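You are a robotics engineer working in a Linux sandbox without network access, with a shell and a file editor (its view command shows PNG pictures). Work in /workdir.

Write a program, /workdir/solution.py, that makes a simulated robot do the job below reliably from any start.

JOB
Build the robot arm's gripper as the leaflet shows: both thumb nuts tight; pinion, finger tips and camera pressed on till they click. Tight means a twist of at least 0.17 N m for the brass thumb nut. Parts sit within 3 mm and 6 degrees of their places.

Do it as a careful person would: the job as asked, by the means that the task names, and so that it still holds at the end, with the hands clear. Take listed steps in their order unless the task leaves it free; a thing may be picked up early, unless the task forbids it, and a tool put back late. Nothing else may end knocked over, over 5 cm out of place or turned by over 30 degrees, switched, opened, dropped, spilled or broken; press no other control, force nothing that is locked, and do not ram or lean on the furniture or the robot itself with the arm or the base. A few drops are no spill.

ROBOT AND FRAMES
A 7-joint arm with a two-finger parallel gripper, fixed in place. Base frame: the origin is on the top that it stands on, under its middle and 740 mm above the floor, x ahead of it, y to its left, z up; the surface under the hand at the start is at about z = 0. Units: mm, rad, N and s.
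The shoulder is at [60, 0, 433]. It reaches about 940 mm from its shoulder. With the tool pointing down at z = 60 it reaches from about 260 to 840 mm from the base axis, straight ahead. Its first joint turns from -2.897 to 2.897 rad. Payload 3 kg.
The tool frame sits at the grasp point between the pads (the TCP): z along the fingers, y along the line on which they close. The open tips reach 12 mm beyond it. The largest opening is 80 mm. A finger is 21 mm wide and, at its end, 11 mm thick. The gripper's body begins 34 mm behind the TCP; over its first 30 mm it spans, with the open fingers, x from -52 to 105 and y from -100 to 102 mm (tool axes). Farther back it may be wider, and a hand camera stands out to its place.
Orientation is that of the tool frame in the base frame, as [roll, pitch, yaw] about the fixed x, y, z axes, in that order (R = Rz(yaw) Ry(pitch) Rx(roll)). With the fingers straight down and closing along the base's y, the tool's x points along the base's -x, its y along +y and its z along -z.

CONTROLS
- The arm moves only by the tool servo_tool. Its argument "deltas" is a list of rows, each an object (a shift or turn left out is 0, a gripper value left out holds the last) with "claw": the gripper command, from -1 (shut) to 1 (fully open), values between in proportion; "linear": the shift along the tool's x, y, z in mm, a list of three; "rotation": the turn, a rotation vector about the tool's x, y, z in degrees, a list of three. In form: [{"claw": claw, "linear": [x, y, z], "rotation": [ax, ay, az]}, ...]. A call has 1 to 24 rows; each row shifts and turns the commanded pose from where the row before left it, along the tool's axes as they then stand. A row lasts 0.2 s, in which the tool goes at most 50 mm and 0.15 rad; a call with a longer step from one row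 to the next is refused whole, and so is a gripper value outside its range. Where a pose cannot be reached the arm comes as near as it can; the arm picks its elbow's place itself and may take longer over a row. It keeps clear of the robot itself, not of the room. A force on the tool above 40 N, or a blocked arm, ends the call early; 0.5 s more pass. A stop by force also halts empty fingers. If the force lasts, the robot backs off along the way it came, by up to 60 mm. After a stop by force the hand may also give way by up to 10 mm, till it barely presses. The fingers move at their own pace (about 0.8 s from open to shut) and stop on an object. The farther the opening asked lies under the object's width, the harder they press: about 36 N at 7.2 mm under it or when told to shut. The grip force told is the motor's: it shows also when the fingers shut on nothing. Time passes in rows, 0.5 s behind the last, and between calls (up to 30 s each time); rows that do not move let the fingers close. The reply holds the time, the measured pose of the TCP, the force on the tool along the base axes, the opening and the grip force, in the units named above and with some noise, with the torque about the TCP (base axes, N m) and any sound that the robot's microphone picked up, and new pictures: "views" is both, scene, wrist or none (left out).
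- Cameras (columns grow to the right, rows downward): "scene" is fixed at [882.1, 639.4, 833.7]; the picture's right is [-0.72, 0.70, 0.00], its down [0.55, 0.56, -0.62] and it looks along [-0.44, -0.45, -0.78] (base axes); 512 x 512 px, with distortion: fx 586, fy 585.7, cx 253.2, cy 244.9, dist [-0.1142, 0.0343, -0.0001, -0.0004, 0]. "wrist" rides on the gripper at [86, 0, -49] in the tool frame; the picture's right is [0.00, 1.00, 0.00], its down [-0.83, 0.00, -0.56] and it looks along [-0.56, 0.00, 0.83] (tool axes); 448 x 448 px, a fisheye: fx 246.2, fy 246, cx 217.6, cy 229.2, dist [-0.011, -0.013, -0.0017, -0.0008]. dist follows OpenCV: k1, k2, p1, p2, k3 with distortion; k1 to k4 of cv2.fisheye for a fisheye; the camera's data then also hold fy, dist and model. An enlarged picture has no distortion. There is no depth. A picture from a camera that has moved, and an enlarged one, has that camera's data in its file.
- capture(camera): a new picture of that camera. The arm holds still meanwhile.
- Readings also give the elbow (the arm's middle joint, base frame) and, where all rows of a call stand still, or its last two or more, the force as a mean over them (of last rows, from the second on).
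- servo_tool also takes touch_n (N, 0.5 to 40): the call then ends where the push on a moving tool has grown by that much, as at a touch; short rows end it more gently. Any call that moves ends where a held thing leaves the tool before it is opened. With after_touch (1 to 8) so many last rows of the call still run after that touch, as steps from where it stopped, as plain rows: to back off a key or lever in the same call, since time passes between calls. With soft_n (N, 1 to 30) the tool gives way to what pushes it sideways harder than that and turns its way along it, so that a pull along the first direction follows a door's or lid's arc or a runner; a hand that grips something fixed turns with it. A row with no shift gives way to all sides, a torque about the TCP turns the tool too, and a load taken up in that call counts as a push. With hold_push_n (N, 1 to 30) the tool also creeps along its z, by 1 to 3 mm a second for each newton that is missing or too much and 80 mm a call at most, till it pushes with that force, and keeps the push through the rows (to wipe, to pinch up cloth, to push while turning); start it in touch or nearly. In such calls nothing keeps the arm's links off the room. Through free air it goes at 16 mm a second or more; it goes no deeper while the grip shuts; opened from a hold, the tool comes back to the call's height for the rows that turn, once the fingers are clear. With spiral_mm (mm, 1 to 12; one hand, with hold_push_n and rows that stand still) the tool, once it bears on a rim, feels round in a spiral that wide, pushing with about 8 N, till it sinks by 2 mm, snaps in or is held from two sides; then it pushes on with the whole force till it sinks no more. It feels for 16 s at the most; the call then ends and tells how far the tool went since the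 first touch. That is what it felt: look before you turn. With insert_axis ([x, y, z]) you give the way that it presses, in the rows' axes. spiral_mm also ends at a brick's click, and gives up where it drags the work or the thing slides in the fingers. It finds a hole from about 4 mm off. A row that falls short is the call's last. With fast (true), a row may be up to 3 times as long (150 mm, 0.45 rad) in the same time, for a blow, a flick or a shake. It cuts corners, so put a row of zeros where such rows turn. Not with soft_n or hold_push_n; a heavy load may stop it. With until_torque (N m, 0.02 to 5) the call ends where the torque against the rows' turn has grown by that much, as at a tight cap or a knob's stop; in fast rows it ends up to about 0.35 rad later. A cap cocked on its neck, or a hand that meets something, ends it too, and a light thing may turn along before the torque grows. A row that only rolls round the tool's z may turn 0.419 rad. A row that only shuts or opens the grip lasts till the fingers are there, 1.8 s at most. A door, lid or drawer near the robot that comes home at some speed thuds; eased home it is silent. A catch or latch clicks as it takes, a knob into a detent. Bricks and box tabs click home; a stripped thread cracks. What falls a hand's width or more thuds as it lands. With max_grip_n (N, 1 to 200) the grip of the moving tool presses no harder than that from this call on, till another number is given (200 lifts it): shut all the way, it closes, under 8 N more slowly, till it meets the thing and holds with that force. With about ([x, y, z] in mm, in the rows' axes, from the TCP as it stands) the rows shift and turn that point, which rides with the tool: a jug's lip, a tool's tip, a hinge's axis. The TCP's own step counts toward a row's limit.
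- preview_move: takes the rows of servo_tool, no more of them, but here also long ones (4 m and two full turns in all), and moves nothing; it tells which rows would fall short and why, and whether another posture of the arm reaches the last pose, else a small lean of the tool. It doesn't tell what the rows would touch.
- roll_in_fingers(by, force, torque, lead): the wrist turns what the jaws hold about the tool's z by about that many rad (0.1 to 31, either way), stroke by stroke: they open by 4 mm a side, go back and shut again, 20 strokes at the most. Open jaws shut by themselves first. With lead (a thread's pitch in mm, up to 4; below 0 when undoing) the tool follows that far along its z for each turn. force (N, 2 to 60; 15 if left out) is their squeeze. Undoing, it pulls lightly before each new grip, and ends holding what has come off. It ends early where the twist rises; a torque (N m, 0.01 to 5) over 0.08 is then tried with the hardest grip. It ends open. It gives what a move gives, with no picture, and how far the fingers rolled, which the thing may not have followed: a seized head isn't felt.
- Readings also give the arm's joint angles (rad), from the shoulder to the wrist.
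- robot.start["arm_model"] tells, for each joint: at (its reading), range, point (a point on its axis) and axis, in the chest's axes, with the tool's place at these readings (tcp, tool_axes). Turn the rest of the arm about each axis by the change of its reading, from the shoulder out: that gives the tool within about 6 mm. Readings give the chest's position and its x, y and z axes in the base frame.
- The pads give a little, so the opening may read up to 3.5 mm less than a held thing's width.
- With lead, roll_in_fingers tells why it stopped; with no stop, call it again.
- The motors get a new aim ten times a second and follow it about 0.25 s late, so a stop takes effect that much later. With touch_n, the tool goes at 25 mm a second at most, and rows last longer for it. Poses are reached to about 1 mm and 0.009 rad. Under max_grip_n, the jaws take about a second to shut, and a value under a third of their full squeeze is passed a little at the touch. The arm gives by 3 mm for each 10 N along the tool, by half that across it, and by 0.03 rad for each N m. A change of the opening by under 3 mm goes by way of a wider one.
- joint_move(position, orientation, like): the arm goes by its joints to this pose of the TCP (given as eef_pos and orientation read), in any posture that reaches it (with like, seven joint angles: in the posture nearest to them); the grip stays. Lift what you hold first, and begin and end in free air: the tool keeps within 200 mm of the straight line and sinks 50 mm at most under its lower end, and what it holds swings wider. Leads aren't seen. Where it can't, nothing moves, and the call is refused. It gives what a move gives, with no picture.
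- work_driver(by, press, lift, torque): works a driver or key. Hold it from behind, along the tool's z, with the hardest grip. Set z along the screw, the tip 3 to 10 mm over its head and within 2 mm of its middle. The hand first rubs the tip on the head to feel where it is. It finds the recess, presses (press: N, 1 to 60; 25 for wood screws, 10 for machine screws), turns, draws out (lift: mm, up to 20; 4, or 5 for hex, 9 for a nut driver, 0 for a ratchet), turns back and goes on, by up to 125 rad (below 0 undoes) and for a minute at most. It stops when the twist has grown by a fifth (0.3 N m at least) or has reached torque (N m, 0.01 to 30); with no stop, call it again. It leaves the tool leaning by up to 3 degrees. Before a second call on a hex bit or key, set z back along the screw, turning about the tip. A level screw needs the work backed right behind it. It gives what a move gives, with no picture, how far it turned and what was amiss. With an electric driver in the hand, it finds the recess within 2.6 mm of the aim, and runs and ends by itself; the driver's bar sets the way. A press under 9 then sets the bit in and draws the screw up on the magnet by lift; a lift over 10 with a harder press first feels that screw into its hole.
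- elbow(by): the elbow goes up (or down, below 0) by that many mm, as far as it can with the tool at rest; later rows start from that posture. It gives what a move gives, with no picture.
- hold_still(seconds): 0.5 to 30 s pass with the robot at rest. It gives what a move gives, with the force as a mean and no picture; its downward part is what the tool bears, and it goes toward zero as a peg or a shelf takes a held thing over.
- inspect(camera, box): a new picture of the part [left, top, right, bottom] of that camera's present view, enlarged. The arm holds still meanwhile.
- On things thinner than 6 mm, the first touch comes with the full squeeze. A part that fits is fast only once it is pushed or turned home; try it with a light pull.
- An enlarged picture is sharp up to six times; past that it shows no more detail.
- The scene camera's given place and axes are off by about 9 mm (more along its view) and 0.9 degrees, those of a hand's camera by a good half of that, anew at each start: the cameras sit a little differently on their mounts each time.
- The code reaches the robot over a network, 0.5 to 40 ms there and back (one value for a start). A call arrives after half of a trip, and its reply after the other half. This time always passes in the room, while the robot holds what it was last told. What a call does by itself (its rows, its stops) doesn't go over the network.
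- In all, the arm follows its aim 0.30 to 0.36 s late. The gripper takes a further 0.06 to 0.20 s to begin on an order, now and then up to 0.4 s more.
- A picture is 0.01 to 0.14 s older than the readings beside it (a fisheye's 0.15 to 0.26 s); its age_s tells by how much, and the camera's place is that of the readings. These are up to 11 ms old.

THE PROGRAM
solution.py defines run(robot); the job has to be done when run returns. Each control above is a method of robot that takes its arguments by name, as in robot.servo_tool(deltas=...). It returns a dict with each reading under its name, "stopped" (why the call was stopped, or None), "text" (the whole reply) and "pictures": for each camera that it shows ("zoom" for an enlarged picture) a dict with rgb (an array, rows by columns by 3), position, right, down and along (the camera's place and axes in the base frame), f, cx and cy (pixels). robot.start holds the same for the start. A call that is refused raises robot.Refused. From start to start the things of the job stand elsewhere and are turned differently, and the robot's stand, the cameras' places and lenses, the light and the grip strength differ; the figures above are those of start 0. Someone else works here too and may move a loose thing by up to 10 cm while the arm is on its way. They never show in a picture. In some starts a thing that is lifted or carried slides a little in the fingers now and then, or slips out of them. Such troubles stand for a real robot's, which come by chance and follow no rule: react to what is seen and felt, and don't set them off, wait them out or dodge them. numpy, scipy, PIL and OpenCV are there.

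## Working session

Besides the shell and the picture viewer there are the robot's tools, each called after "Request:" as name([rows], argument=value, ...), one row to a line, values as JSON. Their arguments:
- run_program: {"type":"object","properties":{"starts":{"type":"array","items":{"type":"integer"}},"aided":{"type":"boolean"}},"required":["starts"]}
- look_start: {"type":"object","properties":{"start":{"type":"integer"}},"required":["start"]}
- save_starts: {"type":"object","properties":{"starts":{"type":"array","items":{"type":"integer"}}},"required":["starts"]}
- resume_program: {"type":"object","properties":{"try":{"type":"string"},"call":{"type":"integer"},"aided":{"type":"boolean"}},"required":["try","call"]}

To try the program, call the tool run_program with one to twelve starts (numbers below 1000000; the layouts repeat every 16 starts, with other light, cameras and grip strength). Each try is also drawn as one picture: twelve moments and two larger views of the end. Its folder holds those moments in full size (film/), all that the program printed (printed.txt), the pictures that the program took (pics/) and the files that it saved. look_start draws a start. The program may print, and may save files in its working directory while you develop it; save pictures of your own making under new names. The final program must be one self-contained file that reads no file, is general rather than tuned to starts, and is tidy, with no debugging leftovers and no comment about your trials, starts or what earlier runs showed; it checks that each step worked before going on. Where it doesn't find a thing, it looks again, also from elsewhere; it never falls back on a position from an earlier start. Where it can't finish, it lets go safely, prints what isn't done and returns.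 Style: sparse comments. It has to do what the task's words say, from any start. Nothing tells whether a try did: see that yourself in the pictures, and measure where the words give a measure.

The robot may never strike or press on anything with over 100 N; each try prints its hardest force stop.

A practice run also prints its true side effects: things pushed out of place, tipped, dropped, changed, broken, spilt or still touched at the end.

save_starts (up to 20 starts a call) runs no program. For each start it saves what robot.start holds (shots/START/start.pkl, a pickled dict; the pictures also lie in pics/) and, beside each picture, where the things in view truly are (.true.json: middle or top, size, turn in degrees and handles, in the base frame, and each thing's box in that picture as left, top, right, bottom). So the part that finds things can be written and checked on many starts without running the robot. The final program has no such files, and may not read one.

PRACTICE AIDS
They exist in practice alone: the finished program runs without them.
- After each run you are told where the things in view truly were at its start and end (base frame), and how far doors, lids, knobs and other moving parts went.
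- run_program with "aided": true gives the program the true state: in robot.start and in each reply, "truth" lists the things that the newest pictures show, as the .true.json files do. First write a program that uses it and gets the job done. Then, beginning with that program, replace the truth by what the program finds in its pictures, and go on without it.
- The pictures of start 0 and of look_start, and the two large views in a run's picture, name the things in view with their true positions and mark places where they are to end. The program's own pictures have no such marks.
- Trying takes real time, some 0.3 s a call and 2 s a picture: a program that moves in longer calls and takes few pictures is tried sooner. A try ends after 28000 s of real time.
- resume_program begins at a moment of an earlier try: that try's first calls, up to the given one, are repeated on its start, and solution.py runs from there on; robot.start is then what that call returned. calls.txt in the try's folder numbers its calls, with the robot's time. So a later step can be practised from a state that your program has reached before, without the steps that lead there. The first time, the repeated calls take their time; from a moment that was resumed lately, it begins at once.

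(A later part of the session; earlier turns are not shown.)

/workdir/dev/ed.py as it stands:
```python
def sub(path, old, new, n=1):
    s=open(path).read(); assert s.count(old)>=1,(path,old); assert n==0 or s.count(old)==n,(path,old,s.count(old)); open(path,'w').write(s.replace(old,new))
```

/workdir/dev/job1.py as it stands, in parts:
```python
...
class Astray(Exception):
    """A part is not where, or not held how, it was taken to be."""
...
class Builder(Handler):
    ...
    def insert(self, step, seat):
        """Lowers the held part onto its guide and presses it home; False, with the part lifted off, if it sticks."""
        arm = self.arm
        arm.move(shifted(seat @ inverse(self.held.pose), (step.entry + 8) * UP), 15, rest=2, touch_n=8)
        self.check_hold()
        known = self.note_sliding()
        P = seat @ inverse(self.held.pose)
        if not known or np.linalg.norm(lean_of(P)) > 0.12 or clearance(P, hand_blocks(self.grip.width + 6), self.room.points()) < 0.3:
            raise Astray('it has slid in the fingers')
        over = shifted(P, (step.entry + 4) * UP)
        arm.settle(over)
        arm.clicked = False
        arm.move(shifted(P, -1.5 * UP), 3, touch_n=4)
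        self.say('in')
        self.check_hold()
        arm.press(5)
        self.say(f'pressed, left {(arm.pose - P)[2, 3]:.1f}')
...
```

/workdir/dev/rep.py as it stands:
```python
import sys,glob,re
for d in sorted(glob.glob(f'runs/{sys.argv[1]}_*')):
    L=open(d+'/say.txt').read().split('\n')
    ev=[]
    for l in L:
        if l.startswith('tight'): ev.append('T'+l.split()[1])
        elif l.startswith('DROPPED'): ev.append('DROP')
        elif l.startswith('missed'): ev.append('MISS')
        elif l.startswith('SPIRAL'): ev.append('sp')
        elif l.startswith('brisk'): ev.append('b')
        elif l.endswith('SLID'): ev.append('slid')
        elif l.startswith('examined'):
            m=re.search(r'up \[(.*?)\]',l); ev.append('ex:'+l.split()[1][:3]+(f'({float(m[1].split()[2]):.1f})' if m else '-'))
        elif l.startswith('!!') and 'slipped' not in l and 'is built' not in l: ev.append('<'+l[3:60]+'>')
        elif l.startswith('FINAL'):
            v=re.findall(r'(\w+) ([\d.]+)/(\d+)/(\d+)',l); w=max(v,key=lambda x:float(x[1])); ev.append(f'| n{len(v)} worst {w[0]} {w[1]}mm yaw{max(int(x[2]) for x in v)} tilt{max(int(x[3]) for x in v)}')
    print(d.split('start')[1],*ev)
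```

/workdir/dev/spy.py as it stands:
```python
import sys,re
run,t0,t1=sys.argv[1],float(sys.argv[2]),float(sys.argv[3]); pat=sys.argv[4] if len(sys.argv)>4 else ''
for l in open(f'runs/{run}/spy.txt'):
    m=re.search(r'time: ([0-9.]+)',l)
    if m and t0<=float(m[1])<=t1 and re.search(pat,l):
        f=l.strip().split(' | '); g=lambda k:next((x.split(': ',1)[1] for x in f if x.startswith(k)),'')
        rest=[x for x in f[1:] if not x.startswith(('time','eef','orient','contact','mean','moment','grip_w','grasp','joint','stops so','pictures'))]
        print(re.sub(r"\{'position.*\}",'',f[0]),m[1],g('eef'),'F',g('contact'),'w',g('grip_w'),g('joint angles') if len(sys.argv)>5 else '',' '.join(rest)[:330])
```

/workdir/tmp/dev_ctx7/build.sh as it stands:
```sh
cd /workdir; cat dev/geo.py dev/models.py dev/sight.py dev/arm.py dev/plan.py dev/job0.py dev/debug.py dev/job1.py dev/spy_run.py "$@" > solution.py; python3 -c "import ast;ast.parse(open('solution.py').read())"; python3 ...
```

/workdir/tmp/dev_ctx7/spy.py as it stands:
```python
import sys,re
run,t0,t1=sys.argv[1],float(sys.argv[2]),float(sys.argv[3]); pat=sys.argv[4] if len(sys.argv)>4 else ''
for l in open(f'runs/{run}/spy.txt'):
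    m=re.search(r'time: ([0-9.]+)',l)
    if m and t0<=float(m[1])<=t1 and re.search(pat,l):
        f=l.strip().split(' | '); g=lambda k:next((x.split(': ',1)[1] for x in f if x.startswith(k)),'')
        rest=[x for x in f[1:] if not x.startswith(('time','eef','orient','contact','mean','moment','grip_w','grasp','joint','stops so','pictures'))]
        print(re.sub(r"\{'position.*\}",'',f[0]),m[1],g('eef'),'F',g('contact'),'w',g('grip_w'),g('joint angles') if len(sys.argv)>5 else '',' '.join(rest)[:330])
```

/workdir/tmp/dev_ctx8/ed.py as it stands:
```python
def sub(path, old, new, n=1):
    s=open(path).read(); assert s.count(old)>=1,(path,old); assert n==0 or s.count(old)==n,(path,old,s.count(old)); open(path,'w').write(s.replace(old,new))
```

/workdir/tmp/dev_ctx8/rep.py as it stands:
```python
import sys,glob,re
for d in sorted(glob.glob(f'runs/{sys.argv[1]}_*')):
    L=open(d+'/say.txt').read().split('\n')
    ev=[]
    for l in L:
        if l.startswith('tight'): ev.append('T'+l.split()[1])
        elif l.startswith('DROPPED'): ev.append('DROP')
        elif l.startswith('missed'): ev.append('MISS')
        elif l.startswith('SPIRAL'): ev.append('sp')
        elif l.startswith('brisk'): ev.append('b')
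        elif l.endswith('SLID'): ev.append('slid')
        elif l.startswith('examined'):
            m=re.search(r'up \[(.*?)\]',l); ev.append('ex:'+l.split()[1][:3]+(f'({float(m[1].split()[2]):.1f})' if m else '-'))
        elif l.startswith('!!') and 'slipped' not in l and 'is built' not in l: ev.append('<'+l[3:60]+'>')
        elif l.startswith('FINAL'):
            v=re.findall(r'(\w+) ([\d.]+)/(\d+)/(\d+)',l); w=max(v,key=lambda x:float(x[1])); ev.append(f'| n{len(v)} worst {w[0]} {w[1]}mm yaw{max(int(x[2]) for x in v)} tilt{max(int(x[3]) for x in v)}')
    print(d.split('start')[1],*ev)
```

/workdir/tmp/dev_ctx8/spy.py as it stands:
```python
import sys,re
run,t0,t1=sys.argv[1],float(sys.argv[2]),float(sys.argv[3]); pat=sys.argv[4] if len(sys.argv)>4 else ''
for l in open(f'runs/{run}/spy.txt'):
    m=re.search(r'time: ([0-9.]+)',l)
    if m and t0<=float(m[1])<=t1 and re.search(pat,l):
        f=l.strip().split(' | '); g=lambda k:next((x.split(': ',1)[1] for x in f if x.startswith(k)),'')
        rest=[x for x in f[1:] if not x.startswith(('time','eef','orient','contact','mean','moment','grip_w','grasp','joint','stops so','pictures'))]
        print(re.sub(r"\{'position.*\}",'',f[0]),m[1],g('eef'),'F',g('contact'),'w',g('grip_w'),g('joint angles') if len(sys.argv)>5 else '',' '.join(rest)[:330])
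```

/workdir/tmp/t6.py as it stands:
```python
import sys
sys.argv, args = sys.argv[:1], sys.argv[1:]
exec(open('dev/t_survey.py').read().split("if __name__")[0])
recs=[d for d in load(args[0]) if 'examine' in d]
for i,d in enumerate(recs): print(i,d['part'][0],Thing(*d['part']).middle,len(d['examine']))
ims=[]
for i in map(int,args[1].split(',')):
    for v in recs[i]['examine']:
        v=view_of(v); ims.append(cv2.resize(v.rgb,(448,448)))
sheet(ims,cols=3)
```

```bash
cd /workdir; python3 dev/spy.py 048_start94 408 417 | cut -c1-330
```

```text
284 servo_tool {'max_grip_n': 200} rows=1 408.9 [116.8, 406.3, 196.3] F [0.2, -0.3, 0.7] w 42.0  
285 joint_move  rows=0 410.4 [125.6, 325.8, 119.9] F [0.9, 0.2, 0.3] w 42.0  
286 servo_tool {} rows=3 411.6 [127.5, 324.7, 48.1] F [-0.2, 0.3, 0.1] w 42.0  
287 hold_still {'seconds': 0.5} rows=0 412.7 [127.4, 325.1, 48.3] F [0.2, -0.7, 0.2] w 42.0  
289 servo_tool {'touch_n': 6} rows=4 414.2 [125.5, 326.1, 33.4] F [0.0, -0.8, -0.5] w 42.0  
290 servo_tool {} rows=3 415.5 [125.6, 326.1, 33.5] F [1.3, -0.3, -0.2] w 42.0  
291 servo_tool {'touch_n': 5} rows=3 416.4 [125.6, 326.1, 33.5] F [0.8, 0.5, -0.2] w 42.0  out of reach, approached as far as the arm can: row 1 (row 1: the arm would meet the robot's body; short by 5.0 mm and 0.0 rad)
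```

```bash
cd /workdir; python3 - <<'EOF'
import sys; sys.path.insert(0,'dev')
from ed import sub
sub('dev/job1.py',"raise Astray('it has slid in the fingers')","raise Astray('it does not sit right in the fingers')")
EOF
sh dev/build.sh; sh dev/dry.sh 0.2 3 2>&1 | tail -20 | cut -c1-200
```

```text
0 3 ok 8 g15 ser pin jaw jaw* jaw bri* bri nut* nut nut tip* tip tip cam
1 3 ok 8 g15 ser pin jaw jaw bri* bri nut* nut* nut nut tip tip* tip cam
2 3 ok 6 g15 ser* ser pin jaw jaw bri nut nut tip tip* tip cam
3 3 ok 6 g15 ser* ser pin jaw jaw* jaw bri* bri nut nut tip tip* tip cam
4 3 ok 9 g15 tip* ser pin jaw jaw* jaw bri nut nut tip tip cam
5 3 ok 7 g15 ser pin jaw jaw bri* bri nut* nut nut tip tip cam* cam
6 3 ok 5 g15 ser* ser pin jaw jaw bri* bri nut nut tip tip* tip cam
7 3 ok 7 g15 ser pin jaw jaw* jaw bri* bri nut nut tip* tip tip cam
8 3 ok 6 g15 ser* ser pin jaw jaw* jaw bri* bri nut nut tip tip cam
9 3 ok 5 g15 ser pin jaw jaw* jaw bri nut nut tip tip cam
10 3 ok 7 g15 ser pin jaw jaw bri* bri nut nut tip* tip tip* tip cam* cam
11 3 ok 7 g15 ser pin jaw jaw* jaw bri* bri nut nut tip tip cam
12 3 ok 5 g15 ser pin jaw jaw bri* bri nut nut tip tip cam
13 3 ok 9 g15 ser pin* pin jaw* jaw jaw* jaw bri nut nut* nut tip* tip tip cam
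14 3 ok 7 g15 ser pin jaw* jaw jaw bri* bri nut nut tip tip cam* cam
15 3 ok 9 g15 ser pin jaw* jaw jaw* jaw bri nut* nut nut* nut tip* tip tip* tip cam* cam
```

Request:
run_program(starts=[95,98,99,100,101,102,103,104,105,106,107,108], aided=true)

```text
start 95: the program ran to its end; ended at 1252 s after 761 calls; force stops 0; side effects: none; picture: runs/049_start95/film.png
truly, at the start (base frame, mm): black gripper servo middle [100.0, 371.0, 23.0], turned 63.0 degrees; blue toothed jaw middle [402.0, 749.0, 29.0], turned 179.0 degrees; blue toothed jaw middle [536.0, 660.0, 29.0], turned -165.0 degrees; grey bridge plate middle [221.0, 303.0, 8.0], turned -83.0 degrees; orange pinion middle [307.0, 581.0, 6.0], turned 71.0 degrees; red finger tip middle [337.0, 399.0, 12.0], turned 131.0 degrees; red finger tip middle [261.0, 131.0, 12.0], turned -31.0 degrees; brass thumb nut middle [-48.0, 295.0, 7.0], turned 63.0 degrees; brass thumb nut middle [29.0, 337.0, 7.0], turned -124.0 degrees; green camera middle [123.0, 267.0, 14.0], turned -8.0 degrees; leaflet middle [529.0, 298.0, 133.0], turned -144.0 degrees
truly, at the end (base frame, mm): black gripper servo middle [247.0, 446.0, 30.0], turned -135.0 degrees; blue toothed jaw middle [248.0, 462.0, 63.0], turned 45.0 degrees; blue toothed jaw middle [261.0, 443.0, 63.0], turned -135.0 degrees; grey bridge plate middle [255.0, 453.0, 67.0], turned -135.0 degrees; red finger tip middle [281.0, 479.0, 90.0], turned -135.0 degrees; red finger tip middle [228.0, 426.0, 90.0], turned 45.0 degrees; brass thumb nut middle [287.0, 420.0, 71.0], turned 36.0 degrees; brass thumb nut middle [222.0, 485.0, 71.0], turned 18.0 degrees; green camera middle [256.0, 522.0, 48.0], turned -135.0 degrees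; leaflet middle [529.0, 298.0, 133.0], turned -144.0 degrees
Servo: the servo slipped out of the fingers.
Jaw 1: the jaw slipped out of the fingers.
Thumb nut 2: the nut slipped out of the fingers.
The gripper is built.

start 98: the program ran to its end; ended at 799 s after 482 calls; force stops 0; side effects: none; picture: runs/049_start98/film.png
truly, at the start (base frame, mm): black gripper servo middle [275.0, 6.0, 23.0], turned -16.0 degrees; blue toothed jaw middle [424.0, 48.0, 29.0], turned -73.0 degrees; blue toothed jaw middle [501.0, 116.0, 29.0], turned -42.0 degrees; grey bridge plate middle [548.0, 506.0, 8.0], turned 74.0 degrees; orange pinion middle [561.0, 226.0, 6.0], turned 172.0 degrees; red finger tip middle [552.0, 155.0, 12.0], turned 26.0 degrees; red finger tip middle [649.0, 411.0, 12.0], turned 97.0 degrees; brass thumb nut middle [625.0, 272.0, 7.0], turned -178.0 degrees; brass thumb nut middle [310.0, 318.0, 7.0], turned -21.0 degrees; green camera middle [581.0, 291.0, 14.0], turned -131.0 degrees; leaflet middle [223.0, 470.0, 133.0], turned 41.0 degrees
truly, at the end (base frame, mm): black gripper servo middle [460.0, 262.0, 30.0], turned 46.0 degrees; blue toothed jaw middle [446.0, 264.0, 63.0], turned 45.0 degrees; blue toothed jaw middle [460.0, 245.0, 63.0], turned -134.0 degrees; grey bridge plate middle [453.0, 255.0, 67.0], turned 45.0 degrees; red finger tip middle [427.0, 228.0, 90.0], turned 45.0 degrees; red finger tip middle [479.0, 281.0, 90.0], turned 45.0 degrees; brass thumb nut middle [420.0, 287.0, 71.0], turned 170.0 degrees; brass thumb nut middle [485.0, 222.0, 71.0], turned 30.0 degrees; green camera middle [451.0, 185.0, 48.0], turned 135.0 degrees; leaflet middle [223.0, 470.0, 133.0], turned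 41.0 degrees
Jaw 1: the jaw is not where it was seen.
The gripper is built.

start 99: the program ran to its end; ended at 1033 s after 617 calls; force stops 0; side effects: none; picture: runs/049_start99/film.png
truly, at the start (base frame, mm): black gripper servo middle [493.0, -200.0, 23.0], turned -26.0 degrees; blue toothed jaw middle [673.0, -553.0, 29.0], turned 127.0 degrees; blue toothed jaw middle [476.0, -452.0, 29.0], turned 86.0 degrees; grey bridge plate middle [237.0, -139.0, 8.0], turned 120.0 degrees; orange pinion middle [645.0, -401.0, 6.0], turned -179.0 degrees; red finger tip middle [497.0, -366.0, 12.0], turned 46.0 degrees; red finger tip middle [255.0, 31.0, 12.0], turned -39.0 degrees; brass thumb nut middle [395.0, -184.0, 8.0], turned 153.0 degrees; brass thumb nut middle [327.0, -143.0, 7.0], turned 84.0 degrees; green camera middle [435.0, -74.0, 14.0], turned -35.0 degrees
truly, at the end (base frame, mm): black gripper servo middle [410.0, -283.0, 30.0], turned 136.0 degrees; blue toothed jaw middle [408.0, -296.0, 63.0], turned 135.0 degrees; blue toothed jaw middle [427.0, -284.0, 63.0], turned -45.0 degrees; grey bridge plate middle [418.0, -290.0, 67.0], turned 135.0 degrees; red finger tip middle [444.0, -317.0, 90.0], turned -45.0 degrees; red finger tip middle [391.0, -263.0, 90.0], turned 135.0 degrees; brass thumb nut middle [385.0, -322.0, 71.0], turned -173.0 degrees; brass thumb nut middle [450.0, -257.0, 71.0], turned -137.0 degrees; green camera middle [487.0, -291.0, 48.0], turned 45.0 degrees; leaflet middle [214.0, -469.0, 133.0], turned 132.0 degrees
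Finger tip 2: the tip slipped out of the fingers.
Finger tip 2: the tip slipped out of the fingers.
The gripper is built.

start 100: the program ran to its end; ended at 903 s after 536 calls; force stops 0; side effects: none; picture: runs/049_start100/film.png
truly, at the start (base frame, mm): black gripper servo middle [561.0, 79.0, 23.0], turned 151.0 degrees; blue toothed jaw middle [683.0, 189.0, 29.0], turned -125.0 degrees; blue toothed jaw middle [818.0, 237.0, 29.0], turned 128.0 degrees; grey bridge plate middle [374.0, 180.0, 8.0], turned -155.0 degrees; orange pinion middle [651.0, 279.0, 6.0], turned 168.0 degrees; red finger tip middle [535.0, 259.0, 12.0], turned -105.0 degrees; red finger tip middle [382.0, 54.0, 12.0], turned 173.0 degrees; brass thumb nut middle [450.0, 330.0, 7.0], turned 128.0 degrees; brass thumb nut middle [217.0, 261.0, 7.0], turned -107.0 degrees; green camera middle [342.0, 287.0, 14.0], turned 76.0 degrees; leaflet middle [585.0, -87.0, 133.0], turned -178.0 degrees
truly, at the end (base frame, mm): black gripper servo middle [490.0, 190.0, 30.0], turned 179.0 degrees; blue toothed jaw middle [502.0, 202.0, 63.0], turned 0.0 degrees; blue toothed jaw middle [498.0, 179.0, 63.0], turned -180.0 degrees; grey bridge plate middle [500.0, 190.0, 67.0], turned 180.0 degrees; red finger tip middle [538.0, 190.0, 90.0], turned 180.0 degrees; red finger tip middle [462.0, 190.0, 90.0], turned 0.0 degrees; brass thumb nut middle [500.0, 236.0, 71.0], turned -27.0 degrees; brass thumb nut middle [500.0, 144.0, 71.0], turned -136.0 degrees; green camera middle [550.0, 238.0, 48.0], turned 90.0 degrees; leaflet middle [585.0, -87.0, 133.0], turned -178.0 degrees
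Servo: the servo slipped out of the fingers.
Jaw 1: the jaw is not where it was seen.
Thumb nut 2: the fingers did not close on the nut.
The gripper is built.

start 101: the program ran to its end; ended at 966 s after 565 calls; force stops 0; side effects: none; picture: runs/049_start101/film.png
truly, at the start (base frame, mm): black gripper servo middle [480.0, 297.0, 23.0], turned -89.0 degrees; blue toothed jaw middle [381.0, 258.0, 29.0], turned 139.0 degrees; blue toothed jaw middle [564.0, 278.0, 29.0], turned 14.0 degrees; grey bridge plate middle [144.0, 135.0, 8.0], turned -63.0 degrees; orange pinion middle [628.0, 133.0, 6.0], turned 75.0 degrees; red finger tip middle [237.0, 263.0, 12.0], turned 4.0 degrees; red finger tip middle [454.0, 212.0, 12.0], turned -34.0 degrees; brass thumb nut middle [329.0, 181.0, 7.0], turned 13.0 degrees; brass thumb nut middle [283.0, 241.0, 7.0], turned 122.0 degrees; green camera middle [288.0, -53.0, 14.0], turned 113.0 degrees
truly, at the end (base frame, mm): black gripper servo middle [440.0, 140.0, 30.0], turned -180.0 degrees; blue toothed jaw middle [453.0, 151.0, 63.0], turned 1.0 degrees; blue toothed jaw middle [448.0, 129.0, 63.0], turned -180.0 degrees; grey bridge plate middle [450.0, 141.0, 67.0], turned 0.0 degrees; red finger tip middle [412.0, 140.0, 90.0], turned 1.0 degrees; red finger tip middle [489.0, 140.0, 90.0], turned 0.0 degrees; brass thumb nut middle [450.0, 94.0, 71.0], turned 155.0 degrees; brass thumb nut middle [450.0, 186.0, 71.0], turned -82.0 degrees; green camera middle [500.0, 188.0, 48.0], turned -90.0 degrees; leaflet middle [544.0, -160.0, 133.0], turned -173.0 degrees
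Camera: its catch has let go.
Stopped: no loose camera was found.
Not fitted: camera.

start 102: the program ran to its end; ended at 806 s after 506 calls; force stops 0; side effects: none; picture: runs/049_start102/film.png
truly, at the start (base frame, mm): black gripper servo middle [253.0, -129.0, 23.0], turned -5.0 degrees; blue toothed jaw middle [442.0, -215.0, 29.0], turned 173.0 degrees; blue toothed jaw middle [548.0, -218.0, 29.0], turned 0.0 degrees; grey bridge plate middle [618.0, -75.0, 8.0], turned 34.0 degrees; orange pinion middle [312.0, -194.0, 6.0], turned -170.0 degrees; red finger tip middle [599.0, -165.0, 12.0], turned 135.0 degrees; red finger tip middle [811.0, -152.0, 12.0], turned -55.0 degrees; brass thumb nut middle [682.0, -184.0, 7.0], turned -40.0 degrees; brass thumb nut middle [495.0, -271.0, 7.0], turned -92.0 degrees; green camera middle [648.0, -277.0, 14.0], turned -105.0 degrees; leaflet middle [476.0, 129.0, 133.0], turned -1.0 degrees
truly, at the end (base frame, mm): black gripper servo middle [510.0, -140.0, 30.0], turned 0.0 degrees; blue toothed jaw middle [498.0, -151.0, 63.0], turned -179.0 degrees; blue toothed jaw middle [503.0, -128.0, 63.0], turned 0.0 degrees; grey bridge plate middle [500.0, -140.0, 67.0], turned 0.0 degrees; red finger tip middle [463.0, -140.0, 90.0], turned 180.0 degrees; red finger tip middle [538.0, -139.0, 90.0], turned 0.0 degrees; brass thumb nut middle [500.0, -94.0, 71.0], turned -66.0 degrees; brass thumb nut middle [500.0, -186.0, 71.0], turned -40.0 degrees; green camera middle [450.0, -188.0, 48.0], turned 180.0 degrees; leaflet middle [476.0, 129.0, 133.0], turned -1.0 degrees
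The gripper is built.

start 103: the program ran to its end; ended at 907 s after 534 calls; force stops 0; side effects: none; picture: runs/049_start103/film.png
truly, at the start (base frame, mm): black gripper servo middle [422.0, 164.0, 23.0], turned 65.0 degrees; blue toothed jaw middle [470.0, 246.0, 29.0], turned -49.0 degrees; blue toothed jaw middle [658.0, 449.0, 29.0], turned 25.0 degrees; grey bridge plate middle [108.0, 169.0, 8.0], turned -6.0 degrees; orange pinion middle [505.0, 504.0, 6.0], turned 14.0 degrees; red finger tip middle [225.0, 111.0, 12.0], turned -78.0 degrees; red finger tip middle [343.0, 32.0, 12.0], turned -142.0 degrees; brass thumb nut middle [227.0, 270.0, 7.0], turned -46.0 degrees; brass thumb nut middle [310.0, 397.0, 7.0], turned -27.0 degrees; green camera middle [240.0, 223.0, 14.0], turned 87.0 degrees; leaflet middle [594.0, 69.0, 133.0], turned -135.0 degrees
truly, at the end (base frame, mm): black gripper servo middle [389.0, 304.0, 30.0], turned -136.0 degrees; blue toothed jaw middle [390.0, 321.0, 63.0], turned 45.0 degrees; blue toothed jaw middle [402.0, 301.0, 63.0], turned -135.0 degrees; grey bridge plate middle [396.0, 312.0, 67.0], turned 45.0 degrees; red finger tip middle [423.0, 338.0, 90.0], turned -135.0 degrees; red finger tip middle [369.0, 284.0, 90.0], turned -135.0 degrees; brass thumb nut middle [363.0, 344.0, 71.0], turned 85.0 degrees; brass thumb nut middle [428.0, 279.0, 71.0], turned -174.0 degrees; green camera middle [397.0, 381.0, 48.0], turned 45.0 degrees; leaflet middle [594.0, 69.0, 133.0], turned -135.0 degrees
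The gripper is built.

start 104: the program ran to its end; ended at 950 s after 564 calls; force stops 0; side effects: none; picture: runs/049_start104/film.png
truly, at the start (base frame, mm): black gripper servo middle [553.0, 80.0, 23.0], turned -129.0 degrees; blue toothed jaw middle [339.0, 249.0, 29.0], turned 72.0 degrees; blue toothed jaw middle [860.0, 235.0, 29.0], turned 104.0 degrees; grey bridge plate middle [275.0, 79.0, 8.0], turned 118.0 degrees; orange pinion middle [700.0, 240.0, 6.0], turned -180.0 degrees; red finger tip middle [375.0, 159.0, 12.0], turned 48.0 degrees; red finger tip middle [243.0, 324.0, 12.0], turned 162.0 degrees; brass thumb nut middle [465.0, 313.0, 7.0], turned 29.0 degrees; brass thumb nut middle [401.0, 216.0, 7.0], turned 6.0 degrees; green camera middle [455.0, 79.0, 14.0], turned -21.0 degrees; leaflet middle [542.0, -124.0, 133.0], turned -171.0 degrees
truly, at the end (base frame, mm): black gripper servo middle [490.0, 190.0, 30.0], turned 180.0 degrees; blue toothed jaw middle [502.0, 202.0, 63.0], turned 0.0 degrees; blue toothed jaw middle [497.0, 178.0, 63.0], turned -180.0 degrees; grey bridge plate middle [501.0, 190.0, 67.0], turned 0.0 degrees; red finger tip middle [538.0, 190.0, 90.0], turned 0.0 degrees; red finger tip middle [462.0, 190.0, 90.0], turned -180.0 degrees; brass thumb nut middle [500.0, 144.0, 71.0], turned -127.0 degrees; brass thumb nut middle [500.0, 236.0, 71.0], turned 134.0 degrees; green camera middle [550.0, 238.0, 48.0], turned 0.0 degrees; leaflet middle [542.0, -124.0, 133.0], turned -171.0 degrees
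The gripper is built.

start 105: the program ran to its end; ended at 801 s after 483 calls; force stops 0; side effects: none; picture: runs/049_start105/film.png
truly, at the start (base frame, mm): black gripper servo middle [728.0, 74.0, 23.0], turned 68.0 degrees; blue toothed jaw middle [534.0, 269.0, 29.0], turned -67.0 degrees; blue toothed jaw middle [830.0, 207.0, 29.0], turned -86.0 degrees; grey bridge plate middle [375.0, 219.0, 8.0], turned -73.0 degrees; orange pinion middle [606.0, 79.0, 6.0], turned 164.0 degrees; red finger tip middle [597.0, 252.0, 12.0], turned 180.0 degrees; red finger tip middle [645.0, 143.0, 12.0], turned -64.0 degrees; brass thumb nut middle [417.0, 26.0, 7.0], turned 20.0 degrees; brass thumb nut middle [287.0, 310.0, 7.0], turned 165.0 degrees; green camera middle [440.0, 287.0, 14.0], turned -112.0 degrees
truly, at the end (base frame, mm): black gripper servo middle [490.0, 140.0, 30.0], turned 179.0 degrees; blue toothed jaw middle [502.0, 151.0, 63.0], turned 0.0 degrees; blue toothed jaw middle [497.0, 128.0, 63.0], turned -180.0 degrees; grey bridge plate middle [500.0, 140.0, 67.0], turned 180.0 degrees; red finger tip middle [462.0, 140.0, 90.0], turned -180.0 degrees; red finger tip middle [538.0, 140.0, 90.0], turned 180.0 degrees; brass thumb nut middle [500.0, 186.0, 71.0], turned 146.0 degrees; brass thumb nut middle [500.0, 94.0, 71.0], turned 141.0 degrees; green camera middle [550.0, 188.0, 48.0], turned -89.0 degrees; leaflet middle [543.0, -173.0, 133.0], turned -167.0 degrees
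Pinion: the pinion is not where it was seen.
The gripper is built.

start 106: the program ran to its end; ended at 949 s after 555 calls; force stops 0; side effects: none; picture: runs/049_start106/film.png
truly, at the start (base frame, mm): black gripper servo middle [656.0, 285.0, 23.0], turned -122.0 degrees; blue toothed jaw middle [405.0, 114.0, 29.0], turned 103.0 degrees; blue toothed jaw middle [733.0, 24.0, 29.0], turned -4.0 degrees; grey bridge plate middle [183.0, 137.0, 8.0], turned -37.0 degrees; orange pinion middle [679.0, 143.0, 6.0], turned 177.0 degrees; red finger tip middle [176.0, 234.0, 12.0], turned 119.0 degrees; red finger tip middle [441.0, 226.0, 12.0], turned -59.0 degrees; brass thumb nut middle [381.0, 284.0, 7.0], turned 41.0 degrees; brass thumb nut middle [352.0, 226.0, 7.0], turned -136.0 degrees; green camera middle [447.0, -17.0, 14.0], turned -62.0 degrees; leaflet middle [424.0, -156.0, 133.0], turned 177.0 degrees
truly, at the end (base frame, mm): black gripper servo middle [490.0, 140.0, 30.0], turned -180.0 degrees; blue toothed jaw middle [503.0, 151.0, 63.0], turned 1.0 degrees; blue toothed jaw middle [497.0, 128.0, 63.0], turned -180.0 degrees; grey bridge plate middle [501.0, 140.0, 67.0], turned 180.0 degrees; red finger tip middle [462.0, 140.0, 90.0], turned 0.0 degrees; red finger tip middle [539.0, 140.0, 90.0], turned 0.0 degrees; brass thumb nut middle [500.0, 94.0, 71.0], turned -170.0 degrees; brass thumb nut middle [500.0, 186.0, 71.0], turned -167.0 degrees; green camera middle [550.0, 188.0, 48.0], turned -90.0 degrees; leaflet middle [424.0, -156.0, 133.0], turned 177.0 degrees
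Thumb nut 2: the nut slipped out of the fingers.
The gripper is built.

start 107: the program ran to its end; ended at 847 s after 480 calls; force stops 0; side effects: none; picture: runs/049_start107/film.png
truly, at the start (base frame, mm): black gripper servo middle [645.0, 110.0, 23.0], turned 141.0 degrees; blue toothed jaw middle [739.0, 322.0, 29.0], turned -18.0 degrees; blue toothed jaw middle [767.0, 103.0, 29.0], turned -28.0 degrees; grey bridge plate middle [185.0, 82.0, 8.0], turned -156.0 degrees; orange pinion middle [596.0, 340.0, 6.0], turned -16.0 degrees; red finger tip middle [340.0, 260.0, 12.0], turned 160.0 degrees; red finger tip middle [652.0, 190.0, 12.0], turned -48.0 degrees; brass thumb nut middle [242.0, 269.0, 7.0], turned 152.0 degrees; brass thumb nut middle [498.0, 303.0, 7.0], turned 77.0 degrees; green camera middle [387.0, 220.0, 14.0], turned 8.0 degrees; leaflet middle [527.0, -67.0, 133.0], turned -180.0 degrees
truly, at the end (base frame, mm): black gripper servo middle [490.0, 190.0, 30.0], turned -180.0 degrees; blue toothed jaw middle [502.0, 201.0, 63.0], turned 0.0 degrees; blue toothed jaw middle [497.0, 178.0, 63.0], turned -180.0 degrees; grey bridge plate middle [501.0, 189.0, 67.0], turned 180.0 degrees; red finger tip middle [462.0, 190.0, 90.0], turned 180.0 degrees; red finger tip middle [538.0, 190.0, 90.0], turned 0.0 degrees; brass thumb nut middle [500.0, 144.0, 71.0], turned 91.0 degrees; brass thumb nut middle [500.0, 236.0, 71.0], turned 121.0 degrees; green camera middle [550.0, 238.0, 48.0], turned 90.0 degrees; leaflet middle [527.0, -67.0, 133.0], turned -180.0 degrees
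The gripper is built.

start 108: the program ran to its end; ended at 863 s after 514 calls; force stops 0; side effects: none; picture: runs/049_start108/film.png
truly, at the start (base frame, mm): black gripper servo middle [640.0, 121.0, 23.0], turned -155.0 degrees; blue toothed jaw middle [747.0, 57.0, 29.0], turned 104.0 degrees; blue toothed jaw middle [758.0, 261.0, 29.0], turned -56.0 degrees; grey bridge plate middle [153.0, 122.0, 8.0], turned -85.0 degrees; orange pinion middle [579.0, 278.0, 6.0], turned 165.0 degrees; red finger tip middle [370.0, 154.0, 12.0], turned 142.0 degrees; red finger tip middle [432.0, 42.0, 12.0], turned -172.0 degrees; brass thumb nut middle [332.0, 201.0, 7.0], turned -17.0 degrees; brass thumb nut middle [347.0, 45.0, 7.0], turned -63.0 degrees; green camera middle [380.0, 237.0, 14.0], turned -140.0 degrees; leaflet middle [515.0, -139.0, 133.0], turned -179.0 degrees
truly, at the end (base frame, mm): black gripper servo middle [490.0, 140.0, 30.0], turned 180.0 degrees; blue toothed jaw middle [497.0, 128.0, 63.0], turned -180.0 degrees; blue toothed jaw middle [502.0, 152.0, 63.0], turned 0.0 degrees; grey bridge plate middle [499.0, 140.0, 67.0], turned -180.0 degrees; red finger tip middle [462.0, 140.0, 90.0], turned 180.0 degrees; red finger tip middle [538.0, 140.0, 90.0], turned -180.0 degrees; brass thumb nut middle [500.0, 186.0, 71.0], turned 150.0 degrees; brass thumb nut middle [500.0, 94.0, 71.0], turned 42.0 degrees; green camera middle [550.0, 188.0, 48.0], turned -180.0 degrees; leaflet middle [515.0, -139.0, 133.0], turned -179.0 degrees
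Bridge plate: the bridge is not where it was seen.
Bridge plate: the bridge slipped out of the fingers.
The gripper is built.
```

```bash
cd /workdir; python3 dev/rep.py 049 | cut -c1-330; awk '/== camera/{f=1} f' runs/049_start101/say.txt | cut -c1-190;  awk '/== thumb nut 2/{f=1} /== finger/{f=0} f' runs/049_start100/say.txt | grep -v stroke| cut -c1-190
```

```text
100 DROP ex:ser(1.0) <Jaw 1: the jaw is not where it was seen.> T0.243 MISS <Thumb nut 2: the fingers did not close on the nut.> ex:nut(1.0) T0.247 | n10 worst jaw 0.8mm yaw1 tilt0
101 slid T0.273 T0.243 <Camera: its catch has let go.> ex:cam- ex:cam- <Stopped: no loose camera was found.> <Not fitted: camera.>
102 T0.263 T0.247 | n10 worst nut 1.0mm yaw1 tilt0
103 ex:jaw(1.0) T0.270 T0.247 b | n10 worst nut 1.4mm yaw1 tilt0
104 T0.270 T0.250 | n10 worst bri 1.0mm yaw0 tilt0
105 <Pinion: the pinion is not where it was seen.> T0.250 T0.287 b | n10 worst jaw 0.8mm yaw1 tilt0
106 slid slid T0.243 DROP ex:nut(1.0) T0.293 | n10 worst jaw 0.9mm yaw1 tilt0
107 slid T0.270 T0.270 | n10 worst bri 1.5mm yaw0 tilt0
108 <Bridge plate: the bridge is not where it was seen.> DROP ex:bri- ex:bri(1.0) T0.277 T0.243 | n10 worst bri 1.1mm yaw0 tilt0
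95 DROP ex:ser(1.0) DROP ex:jaw- ex:jaw(1.0) ex:jaw(0.0) ex:jaw(1.0) ex:jaw(1.0) slid T0.233 DROP ex:nut- ex:nut(1.0) T0.237 | n10 worst nut 0.9mm yaw0 tilt0
98 ex:ser(1.0) <Jaw 1: the jaw is not where it was seen.> T0.267 T0.250 | n10 worst tip 1.4mm yaw1 tilt0
99 T0.273 T0.253 DROP ex:tip(-1.0) ex:tip(-0.0) DROP ex:tip(-0.0) ex:tip(1.0) | n10 worst nut 1.0mm yaw1 tilt0
== camera 796.3
located camera [288.5 -53.1] 19 0.67 0.85
shift camera ((0, 0, 8), 0.1, 0, 0)
close [-0.2  0.1] 0.056 0.78
down 815.5 [-161.9 -195.7   21.5] F [-0.9  0.2  1. ] w 32.2
set down 826.5 [ -74.7 -142.2   21.6] F [0.3 0.7 1.4] w 17.1 stopped in row 13: the force on the tool changed b
located camera [374.7  -0.2] 23 0.75 0.95
close [-0.1  0.6] -0.008 0.78
down 845.7 [ -75.9 -139.7   26.9] F [-0.6 -0.3  0.3] w 32.4
held [-0.1  0.   0. ] [ 0.4  0.1 -0. ] 0.75 w 16.5 18.0 ('true', array([-0.5,  0.5, -0.1]), 0)
slide [ 0. -0.  0.] [ 0. -0.  0.] 0.0 0.84 0.63 ('true', array([-0.1,  0.4,  0.2]), 0) 
in 866.9 [50.1 47.5 60.7] F [ 0.6  0.4 -2.8] w 16.8 heard: snap stopped in row 6: the force on the tool changed by
pressed, left -0.6 868.7 [50.1 47.5 60.7] F [-1.7 -3.4  5.6] w 16.8
!! Camera: its catch has let go.
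examined camera nothing 3
examined camera nothing 3
!! Stopped: no loose camera was found.
!! Not fitted: camera.
== thumb nut 2 551.5
located nut [216.6 260.6] 0 0.92 1.0
close [-0.1  0.4] -0.027 0.89
down 571.2 [-283.   70.   50.] F [ 0.6 -0.3  0.3] w 38.6
missed 571.2 [-283.   70.   50.] F [ 0.6 -0.3  0.3] w 38.6
!! Thumb nut 2: the fingers did not close on the nut.
examined nut [216.7 261.3   7. ] up [0. 0. 1.] low 0.0 0.89 3 [('nut', [217.0, 261.0, 7.0], -107.0, 0)]
close [ 0.4 -0.6] -0.037 0.94
down 603.5 [-283.3   70.    14.9] F [0.  0.1 0. ] w 38.6
held [ 0.2  0.  -0.3] [-0.7 -0.  -0. ] 0.95 w 23.7 24.1 ('true', array([-0.1,  0.2,  0. ]), 0)
slide [-0.  0. -0.] [0. 0. 0.] 0.0 0.95 0.91 ('true', array([-0.4, -0.4,  0.2]), 0) 
in 616.9 [  0.  -46.   84.6] F [ 0.4 -0.7  0. ] w 23.6 stopped in row 6: the force on the tool changed by
pressed, left 6.4 618.8 [  0.  -46.   84.6] F [-3.3 -1.7  4.2] w 23.6
tight 0.247 30.9 [0.13, 0.2, 0.07, 0.19, 0.21, 0.16, 0.19, 0.14, 0.03, 0.17, 0.26, 0.31] 779.4 [  0.4 -46.   77.9] F [-0.3 -0.8  0. ] w 23.5
seated [-0.3 -0. ] -0.012 0.93 [(array([ -0.1, -46. ,  71.2]), -136.0, 0)]
```

```bash
cd /workdir; python3 dev/spy.py 049_start101 860 880 | cut -c1-300; echo; python3 dev/spy.py 049_start100 563 573 | cut -c1-330; python3 tmp/t6.py runs/049_start101/log.pkl 0,1
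```

```text
498 servo_tool {} rows=3 861.0 [499.2, 188.8, 76.6] F [-0.3, 0.0, 0.1] w 16.5  
499 servo_tool {} rows=3 862.3 [500.9, 187.3, 76.8] F [-0.2, 0.1, -0.4] w 16.5  
500 servo_tool {} rows=3 863.5 [500.6, 188.1, 77.2] F [0.8, 0.7, 0.2] w 16.5  
501 servo_tool {} rows=3 864.8 [500.6, 188.1, 77.2] F [-0.6, -0.8, -0.4] w 16.5  
502 servo_tool {'touch_n': 4} rows=6 866.9 [500.3, 187.6, 60.4] F [0.6, 0.4, -2.8] w 16.8  heard: snap stopped in row 6: the force on the tool changed by as much as was asked; the commanded pose now lies on the row's line, as far along as the tool got
503 servo_tool {'hold_push_n': 5} rows=6 868.7 [500.3, 187.6, 60.4] F [-1.4, -3.7, 4.6] w 16.8  
504 servo_tool {} rows=2 869.8 [500.3, 187.6, 60.4] F [-1.0, -3.6, 4.2] w 16.8  
505 servo_tool {} rows=1 870.7 [500.3, 187.6, 60.4] F [0.1, 0.3, -0.1] w 16.8  
506 servo_tool {'max_grip_n': 200} rows=1 871.7 [500.3, 187.6, 60.4] F [0.0, -0.1, -0.1] w 23.5  heard: pop
507 servo_tool {} rows=6 873.6 [499.3, 187.1, 144.9] F [-1.2, 0.5, 0.4] w 23.5  
508 joint_move  rows=0 874.8 [516.3, 221.2, 152.9] F [-0.6, -0.2, 0.1] w 23.5  
509 hold_still {'seconds': 0.5} rows=0 875.8 [516.3, 221.2, 152.9] F [-0.4, 0.4, -0.3] w 23.5  
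511 joint_move  rows=0 880.0 [538.0, 211.8, 153.4] F [-0.3, 0.6, 0.1] w 23.5  

348 joint_move  rows=0 563.1 [217.0, 260.4, 129.9] F [-0.9, 0.2, 0.4] w 38.6  
349 servo_tool {} rows=3 564.4 [217.3, 260.8, 49.8] F [0.6, -0.1, 0.8] w 38.6  out of reach, approached as far as the arm can: row 3 (row 3: the arm would meet the robot's body; short by 3.0 mm and 0.0 rad)
350 servo_tool {} rows=6 566.4 [215.3, 260.8, 169.8] F [0.4, 0.1, -0.2] w 38.6  
351 joint_move  rows=0 567.3 [216.8, 260.5, 165.7] F [0.2, 0.0, -0.2] w 38.6  
352 servo_tool {} rows=6 569.2 [217.2, 260.3, 49.8] F [0.3, -0.2, -0.2] w 38.6  
353 hold_still {'seconds': 0.5} rows=0 570.2 [217.2, 260.1, 49.8] F [0.1, -0.5, -1.0] w 38.6  
355 servo_tool {'touch_n': 6} rows=4 571.2 [217.2, 260.2, 49.8] F [0.6, -0.3, 0.3] w 38.6  out of reach, approached as far as the arm can: row 1 (row 1: the arm would meet the robot's body; short by 4.0 mm and 0.0 rad)
356 servo_tool {'max_grip_n': 200} rows=1 572.1 [217.2, 260.2, 49.8] F [0.2, 0.0, 0.5] w 38.6  
357 servo_tool {} rows=1 573.0 [217.2, 260.2, 49.8] F [1.0, -0.1, 0.5] w 38.6  out of reach, approached as far as the arm can: row 1 (row 1: the arm would meet the robot's body; short by 5.0 mm and 0.035 rad)
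0 camera [500.2 188.1  48.4] 3
1 camera [450.2 140.1  54.1] 3
```

View /workdir/tmp/a.png

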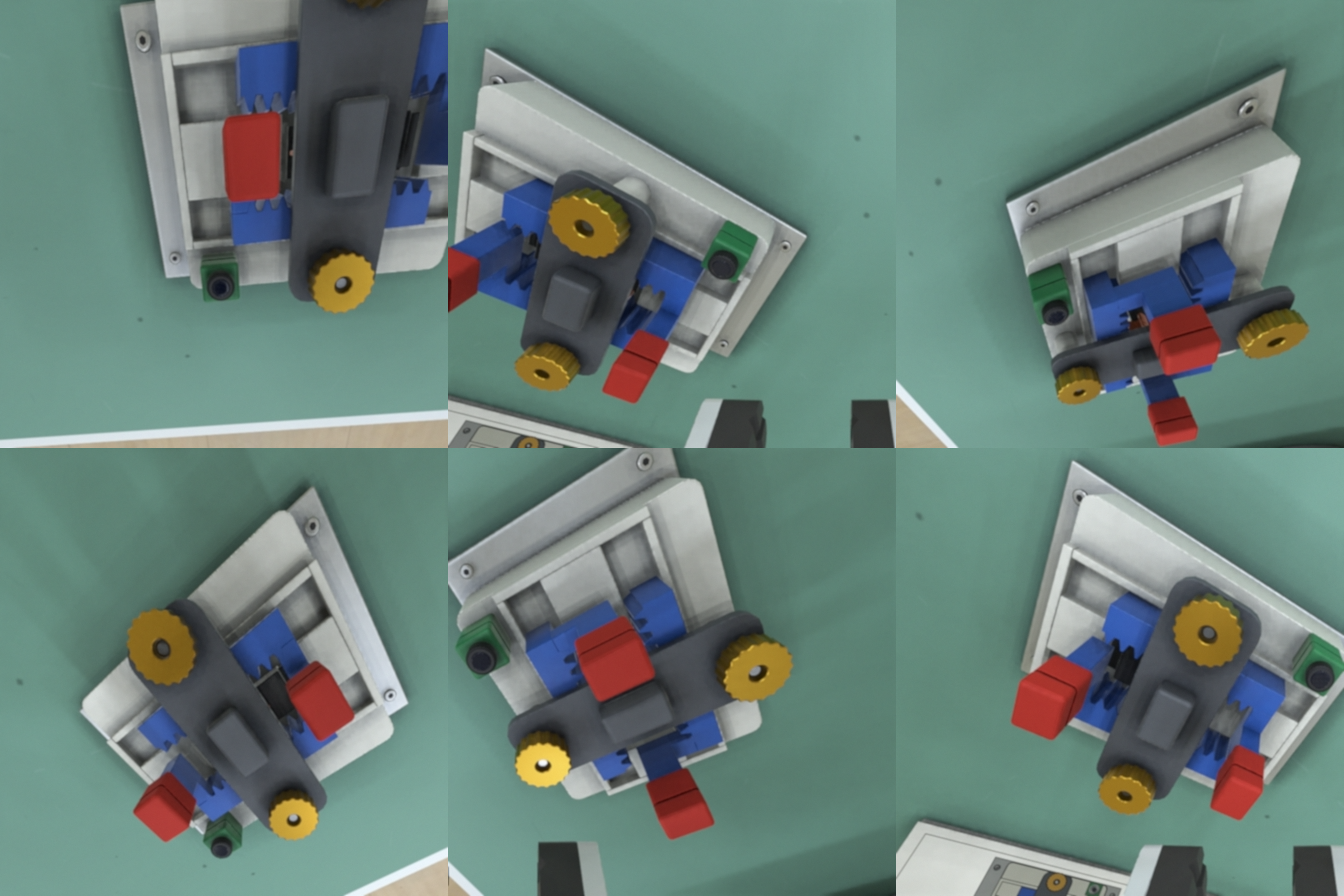

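```bash
cd /workdir; grep -c "heard: pop" runs/04*/spy.txt runs/03[5-9]*/spy.txt | grep -v ":0"; grep -h "heard: pop" runs/04*/spy.txt | cut -c1-120; cat runs/04[5-9]*/spy.txt | grep -c "heard: snap"; grep -h "would meet the robot" runs/04[5-9]*/spy.txt | wc -l;  grep -c "would meet the robot" runs/04[5-9]*/spy.txt | grep -v ":0"; python3 dev/spy.py 049_start100 560 605 . j | cut -c1-200 | grep -v "^\s*$" | head -50
```

```text
runs/042_start46/spy.txt:1
runs/045_start53/spy.txt:1
runs/049_start101/spy.txt:1
537 servo_tool {'max_grip_n': 200} rows=1 | time: 1086.5 | eef_pos: [539.0, 190.2, 96.3] | orientation: [3.14, 0.002, -0
440 servo_tool {} rows=1 | time: 797.3 | eef_pos: [411.5, 140.0, 95.6] | orientation: [-3.141, -0.002, 0.002] | contact_
506 servo_tool {'max_grip_n': 200} rows=1 | time: 871.7 | eef_pos: [500.3, 187.6, 60.4] | orientation: [3.138, 0.0, -1.5
202
5
runs/048_start94/spy.txt:1
runs/049_start100/spy.txt:4
346 servo_tool {} rows=3 560.6 [216.6, 260.3, 51.3] F [0.2, -0.7, -1.3] w 38.6 [0.998, 0.59, 0.052, 2.836, 0.106, -0.286, -0.623] out of reach, approached as far as the arm can: row 3 (row 3: the arm 
347 servo_tool {} rows=3 562.0 [216.6, 260.9, 135.8] F [-0.1, 0.9, 0.9] w 38.6 [1.058, 0.188, 0.009, 2.969, 0.122, -0.017, -0.621] 
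348 joint_move  rows=0 563.1 [217.0, 260.4, 129.9] F [-0.9, 0.2, 0.4] w 38.6 [1.035, 0.216, -0.012, 2.964, -0.023, -0.042, -0.518] 
349 servo_tool {} rows=3 564.4 [217.3, 260.8, 49.8] F [0.6, -0.1, 0.8] w 38.6 [1.038, 0.595, -0.014, 2.833, -0.023, -0.288, -0.515] out of reach, approached as far as the arm can: row 3 (row 3: the ar
350 servo_tool {} rows=6 566.4 [215.3, 260.8, 169.8] F [0.4, 0.1, -0.2] w 38.6 [0.99, 0.014, 0.042, 2.96, -0.012, 0.248, -0.52] 
351 joint_move  rows=0 567.3 [216.8, 260.5, 165.7] F [0.2, 0.0, -0.2] w 38.6 [0.988, 0.033, 0.038, 2.955, -0.017, 0.234, -0.52] 
352 servo_tool {} rows=6 569.2 [217.2, 260.3, 49.8] F [0.3, -0.2, -0.2] w 38.6 [1.049, 0.593, -0.033, 2.831, -0.065, -0.279, -0.48] 
353 hold_still {'seconds': 0.5} rows=0 570.2 [217.2, 260.1, 49.8] F [0.1, -0.5, -1.0] w 38.6 [1.049, 0.593, -0.033, 2.831, -0.063, -0.281, -0.48] 
355 servo_tool {'touch_n': 6} rows=4 571.2 [217.2, 260.2, 49.8] F [0.6, -0.3, 0.3] w 38.6 [1.049, 0.593, -0.033, 2.831, -0.063, -0.281, -0.48] out of reach, approached as far as the arm can: row 1 (ro
356 servo_tool {'max_grip_n': 200} rows=1 572.1 [217.2, 260.2, 49.8] F [0.2, 0.0, 0.5] w 38.6 [1.049, 0.593, -0.033, 2.831, -0.063, -0.281, -0.48] 
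357 servo_tool {} rows=1 573.0 [217.2, 260.2, 49.8] F [1.0, -0.1, 0.5] w 38.6 [1.049, 0.593, -0.033, 2.831, -0.063, -0.281, -0.48] out of reach, approached as far as the arm can: row 1 (row 1: the arm
358 servo_tool {} rows=3 574.4 [216.7, 259.9, 120.0] F [0.3, -0.4, 0.6] w 38.6 [1.035, 0.265, -0.026, 2.951, -0.073, -0.073, -0.478] 
359 joint_move  rows=0 575.5 [229.2, 301.3, 114.1] F [-0.1, 0.4, -1.2] w 38.6 [1.058, 0.326, -0.003, 2.824, -0.021, -0.005, -0.393] 
360 hold_still {'seconds': 0.5} rows=0 576.5 [229.2, 301.3, 114.0] F [-0.5, -0.2, -0.1] w 38.6 [1.058, 0.326, -0.003, 2.826, -0.021, -0.007, -0.393] 
362 joint_move  rows=0 579.8 [233.2, 303.6, 113.6] F [-0.7, 0.2, -0.5] w 38.6 [1.065, 0.332, -0.005, 2.813, 0.024, 0.0, 1.293] 
363 hold_still {'seconds': 0.5} rows=0 580.8 [233.1, 303.7, 113.6] F [0.1, -0.2, -0.2] w 38.6 [1.063, 0.332, -0.003, 2.813, 0.024, 0.0, 1.292] 
365 joint_move  rows=0 586.4 [196.8, 317.4, 113.5] F [0.4, -0.6, -0.2] w 38.6 [1.152, 0.328, -0.003, 2.824, -0.066, -0.007, -2.108] 
366 hold_still {'seconds': 0.5} rows=0 587.4 [196.8, 317.4, 113.5] F [-0.1, 0.1, 0.0] w 38.6 [1.152, 0.328, -0.003, 2.824, -0.066, -0.007, -2.108] 
368 servo_tool {'max_grip_n': 200} rows=1 591.7 [196.8, 317.4, 113.5] F [-0.8, 0.4, 0.2] w 38.6 [1.152, 0.328, -0.003, 2.824, -0.066, -0.007, -2.108] 
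369 joint_move  rows=0 592.9 [216.7, 261.4, 118.2] F [0.0, -0.6, -0.2] w 38.6 [1.033, 0.276, -0.033, 2.944, -0.115, -0.079, -2.161] 
370 servo_tool {} rows=3 594.2 [217.5, 260.1, 45.4] F [-0.7, -0.1, 0.3] w 38.6 [1.065, 0.614, -0.061, 2.824, -0.117, -0.295, -2.149] 
371 hold_still {'seconds': 0.5} rows=0 595.2 [217.4, 259.9, 45.3] F [-0.7, 0.2, -0.7] w 38.6 [1.066, 0.614, -0.061, 2.824, -0.117, -0.295, -2.149] 
373 servo_tool {'touch_n': 6} rows=4 596.8 [216.5, 260.2, 30.6] F [-0.2, 0.2, 0.4] w 38.6 [1.066, 0.677, -0.052, 2.793, -0.099, -0.328, -2.121] 
374 servo_tool {} rows=3 598.1 [216.6, 260.2, 30.6] F [0.6, -0.1, -0.1] w 38.6 [1.066, 0.677, -0.054, 2.793, -0.099, -0.328, -2.121] 
375 servo_tool {} rows=3 599.4 [216.6, 260.2, 30.6] F [0.1, -0.1, 0.0] w 38.6 [1.066, 0.677, -0.054, 2.793, -0.099, -0.328, -2.121] 
376 servo_tool {} rows=3 600.7 [217.6, 260.7, 31.3] F [0.4, -0.1, 0.7] w 38.6 [1.063, 0.674, -0.052, 2.793, -0.098, -0.325, -2.115] 
377 servo_tool {} rows=3 602.0 [217.6, 260.7, 31.3] F [-0.2, -0.7, -0.4] w 38.6 [1.065, 0.674, -0.054, 2.793, -0.103, -0.325, -2.121] 
378 servo_tool {'touch_n': 5} rows=4 603.5 [216.9, 260.2, 14.7] F [0.0, 0.1, 0.0] w 38.6 [1.03, 0.742, -0.002, 2.759, 0.002, -0.358, -2.211] 
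379 servo_tool {'max_grip_n': 200} rows=1 604.6 [216.9, 260.2, 14.7] F [-0.5, -0.1, 0.7] w 23.7 [1.03, 0.742, -0.002, 2.759, 0.002, -0.358, -2.211] 
```

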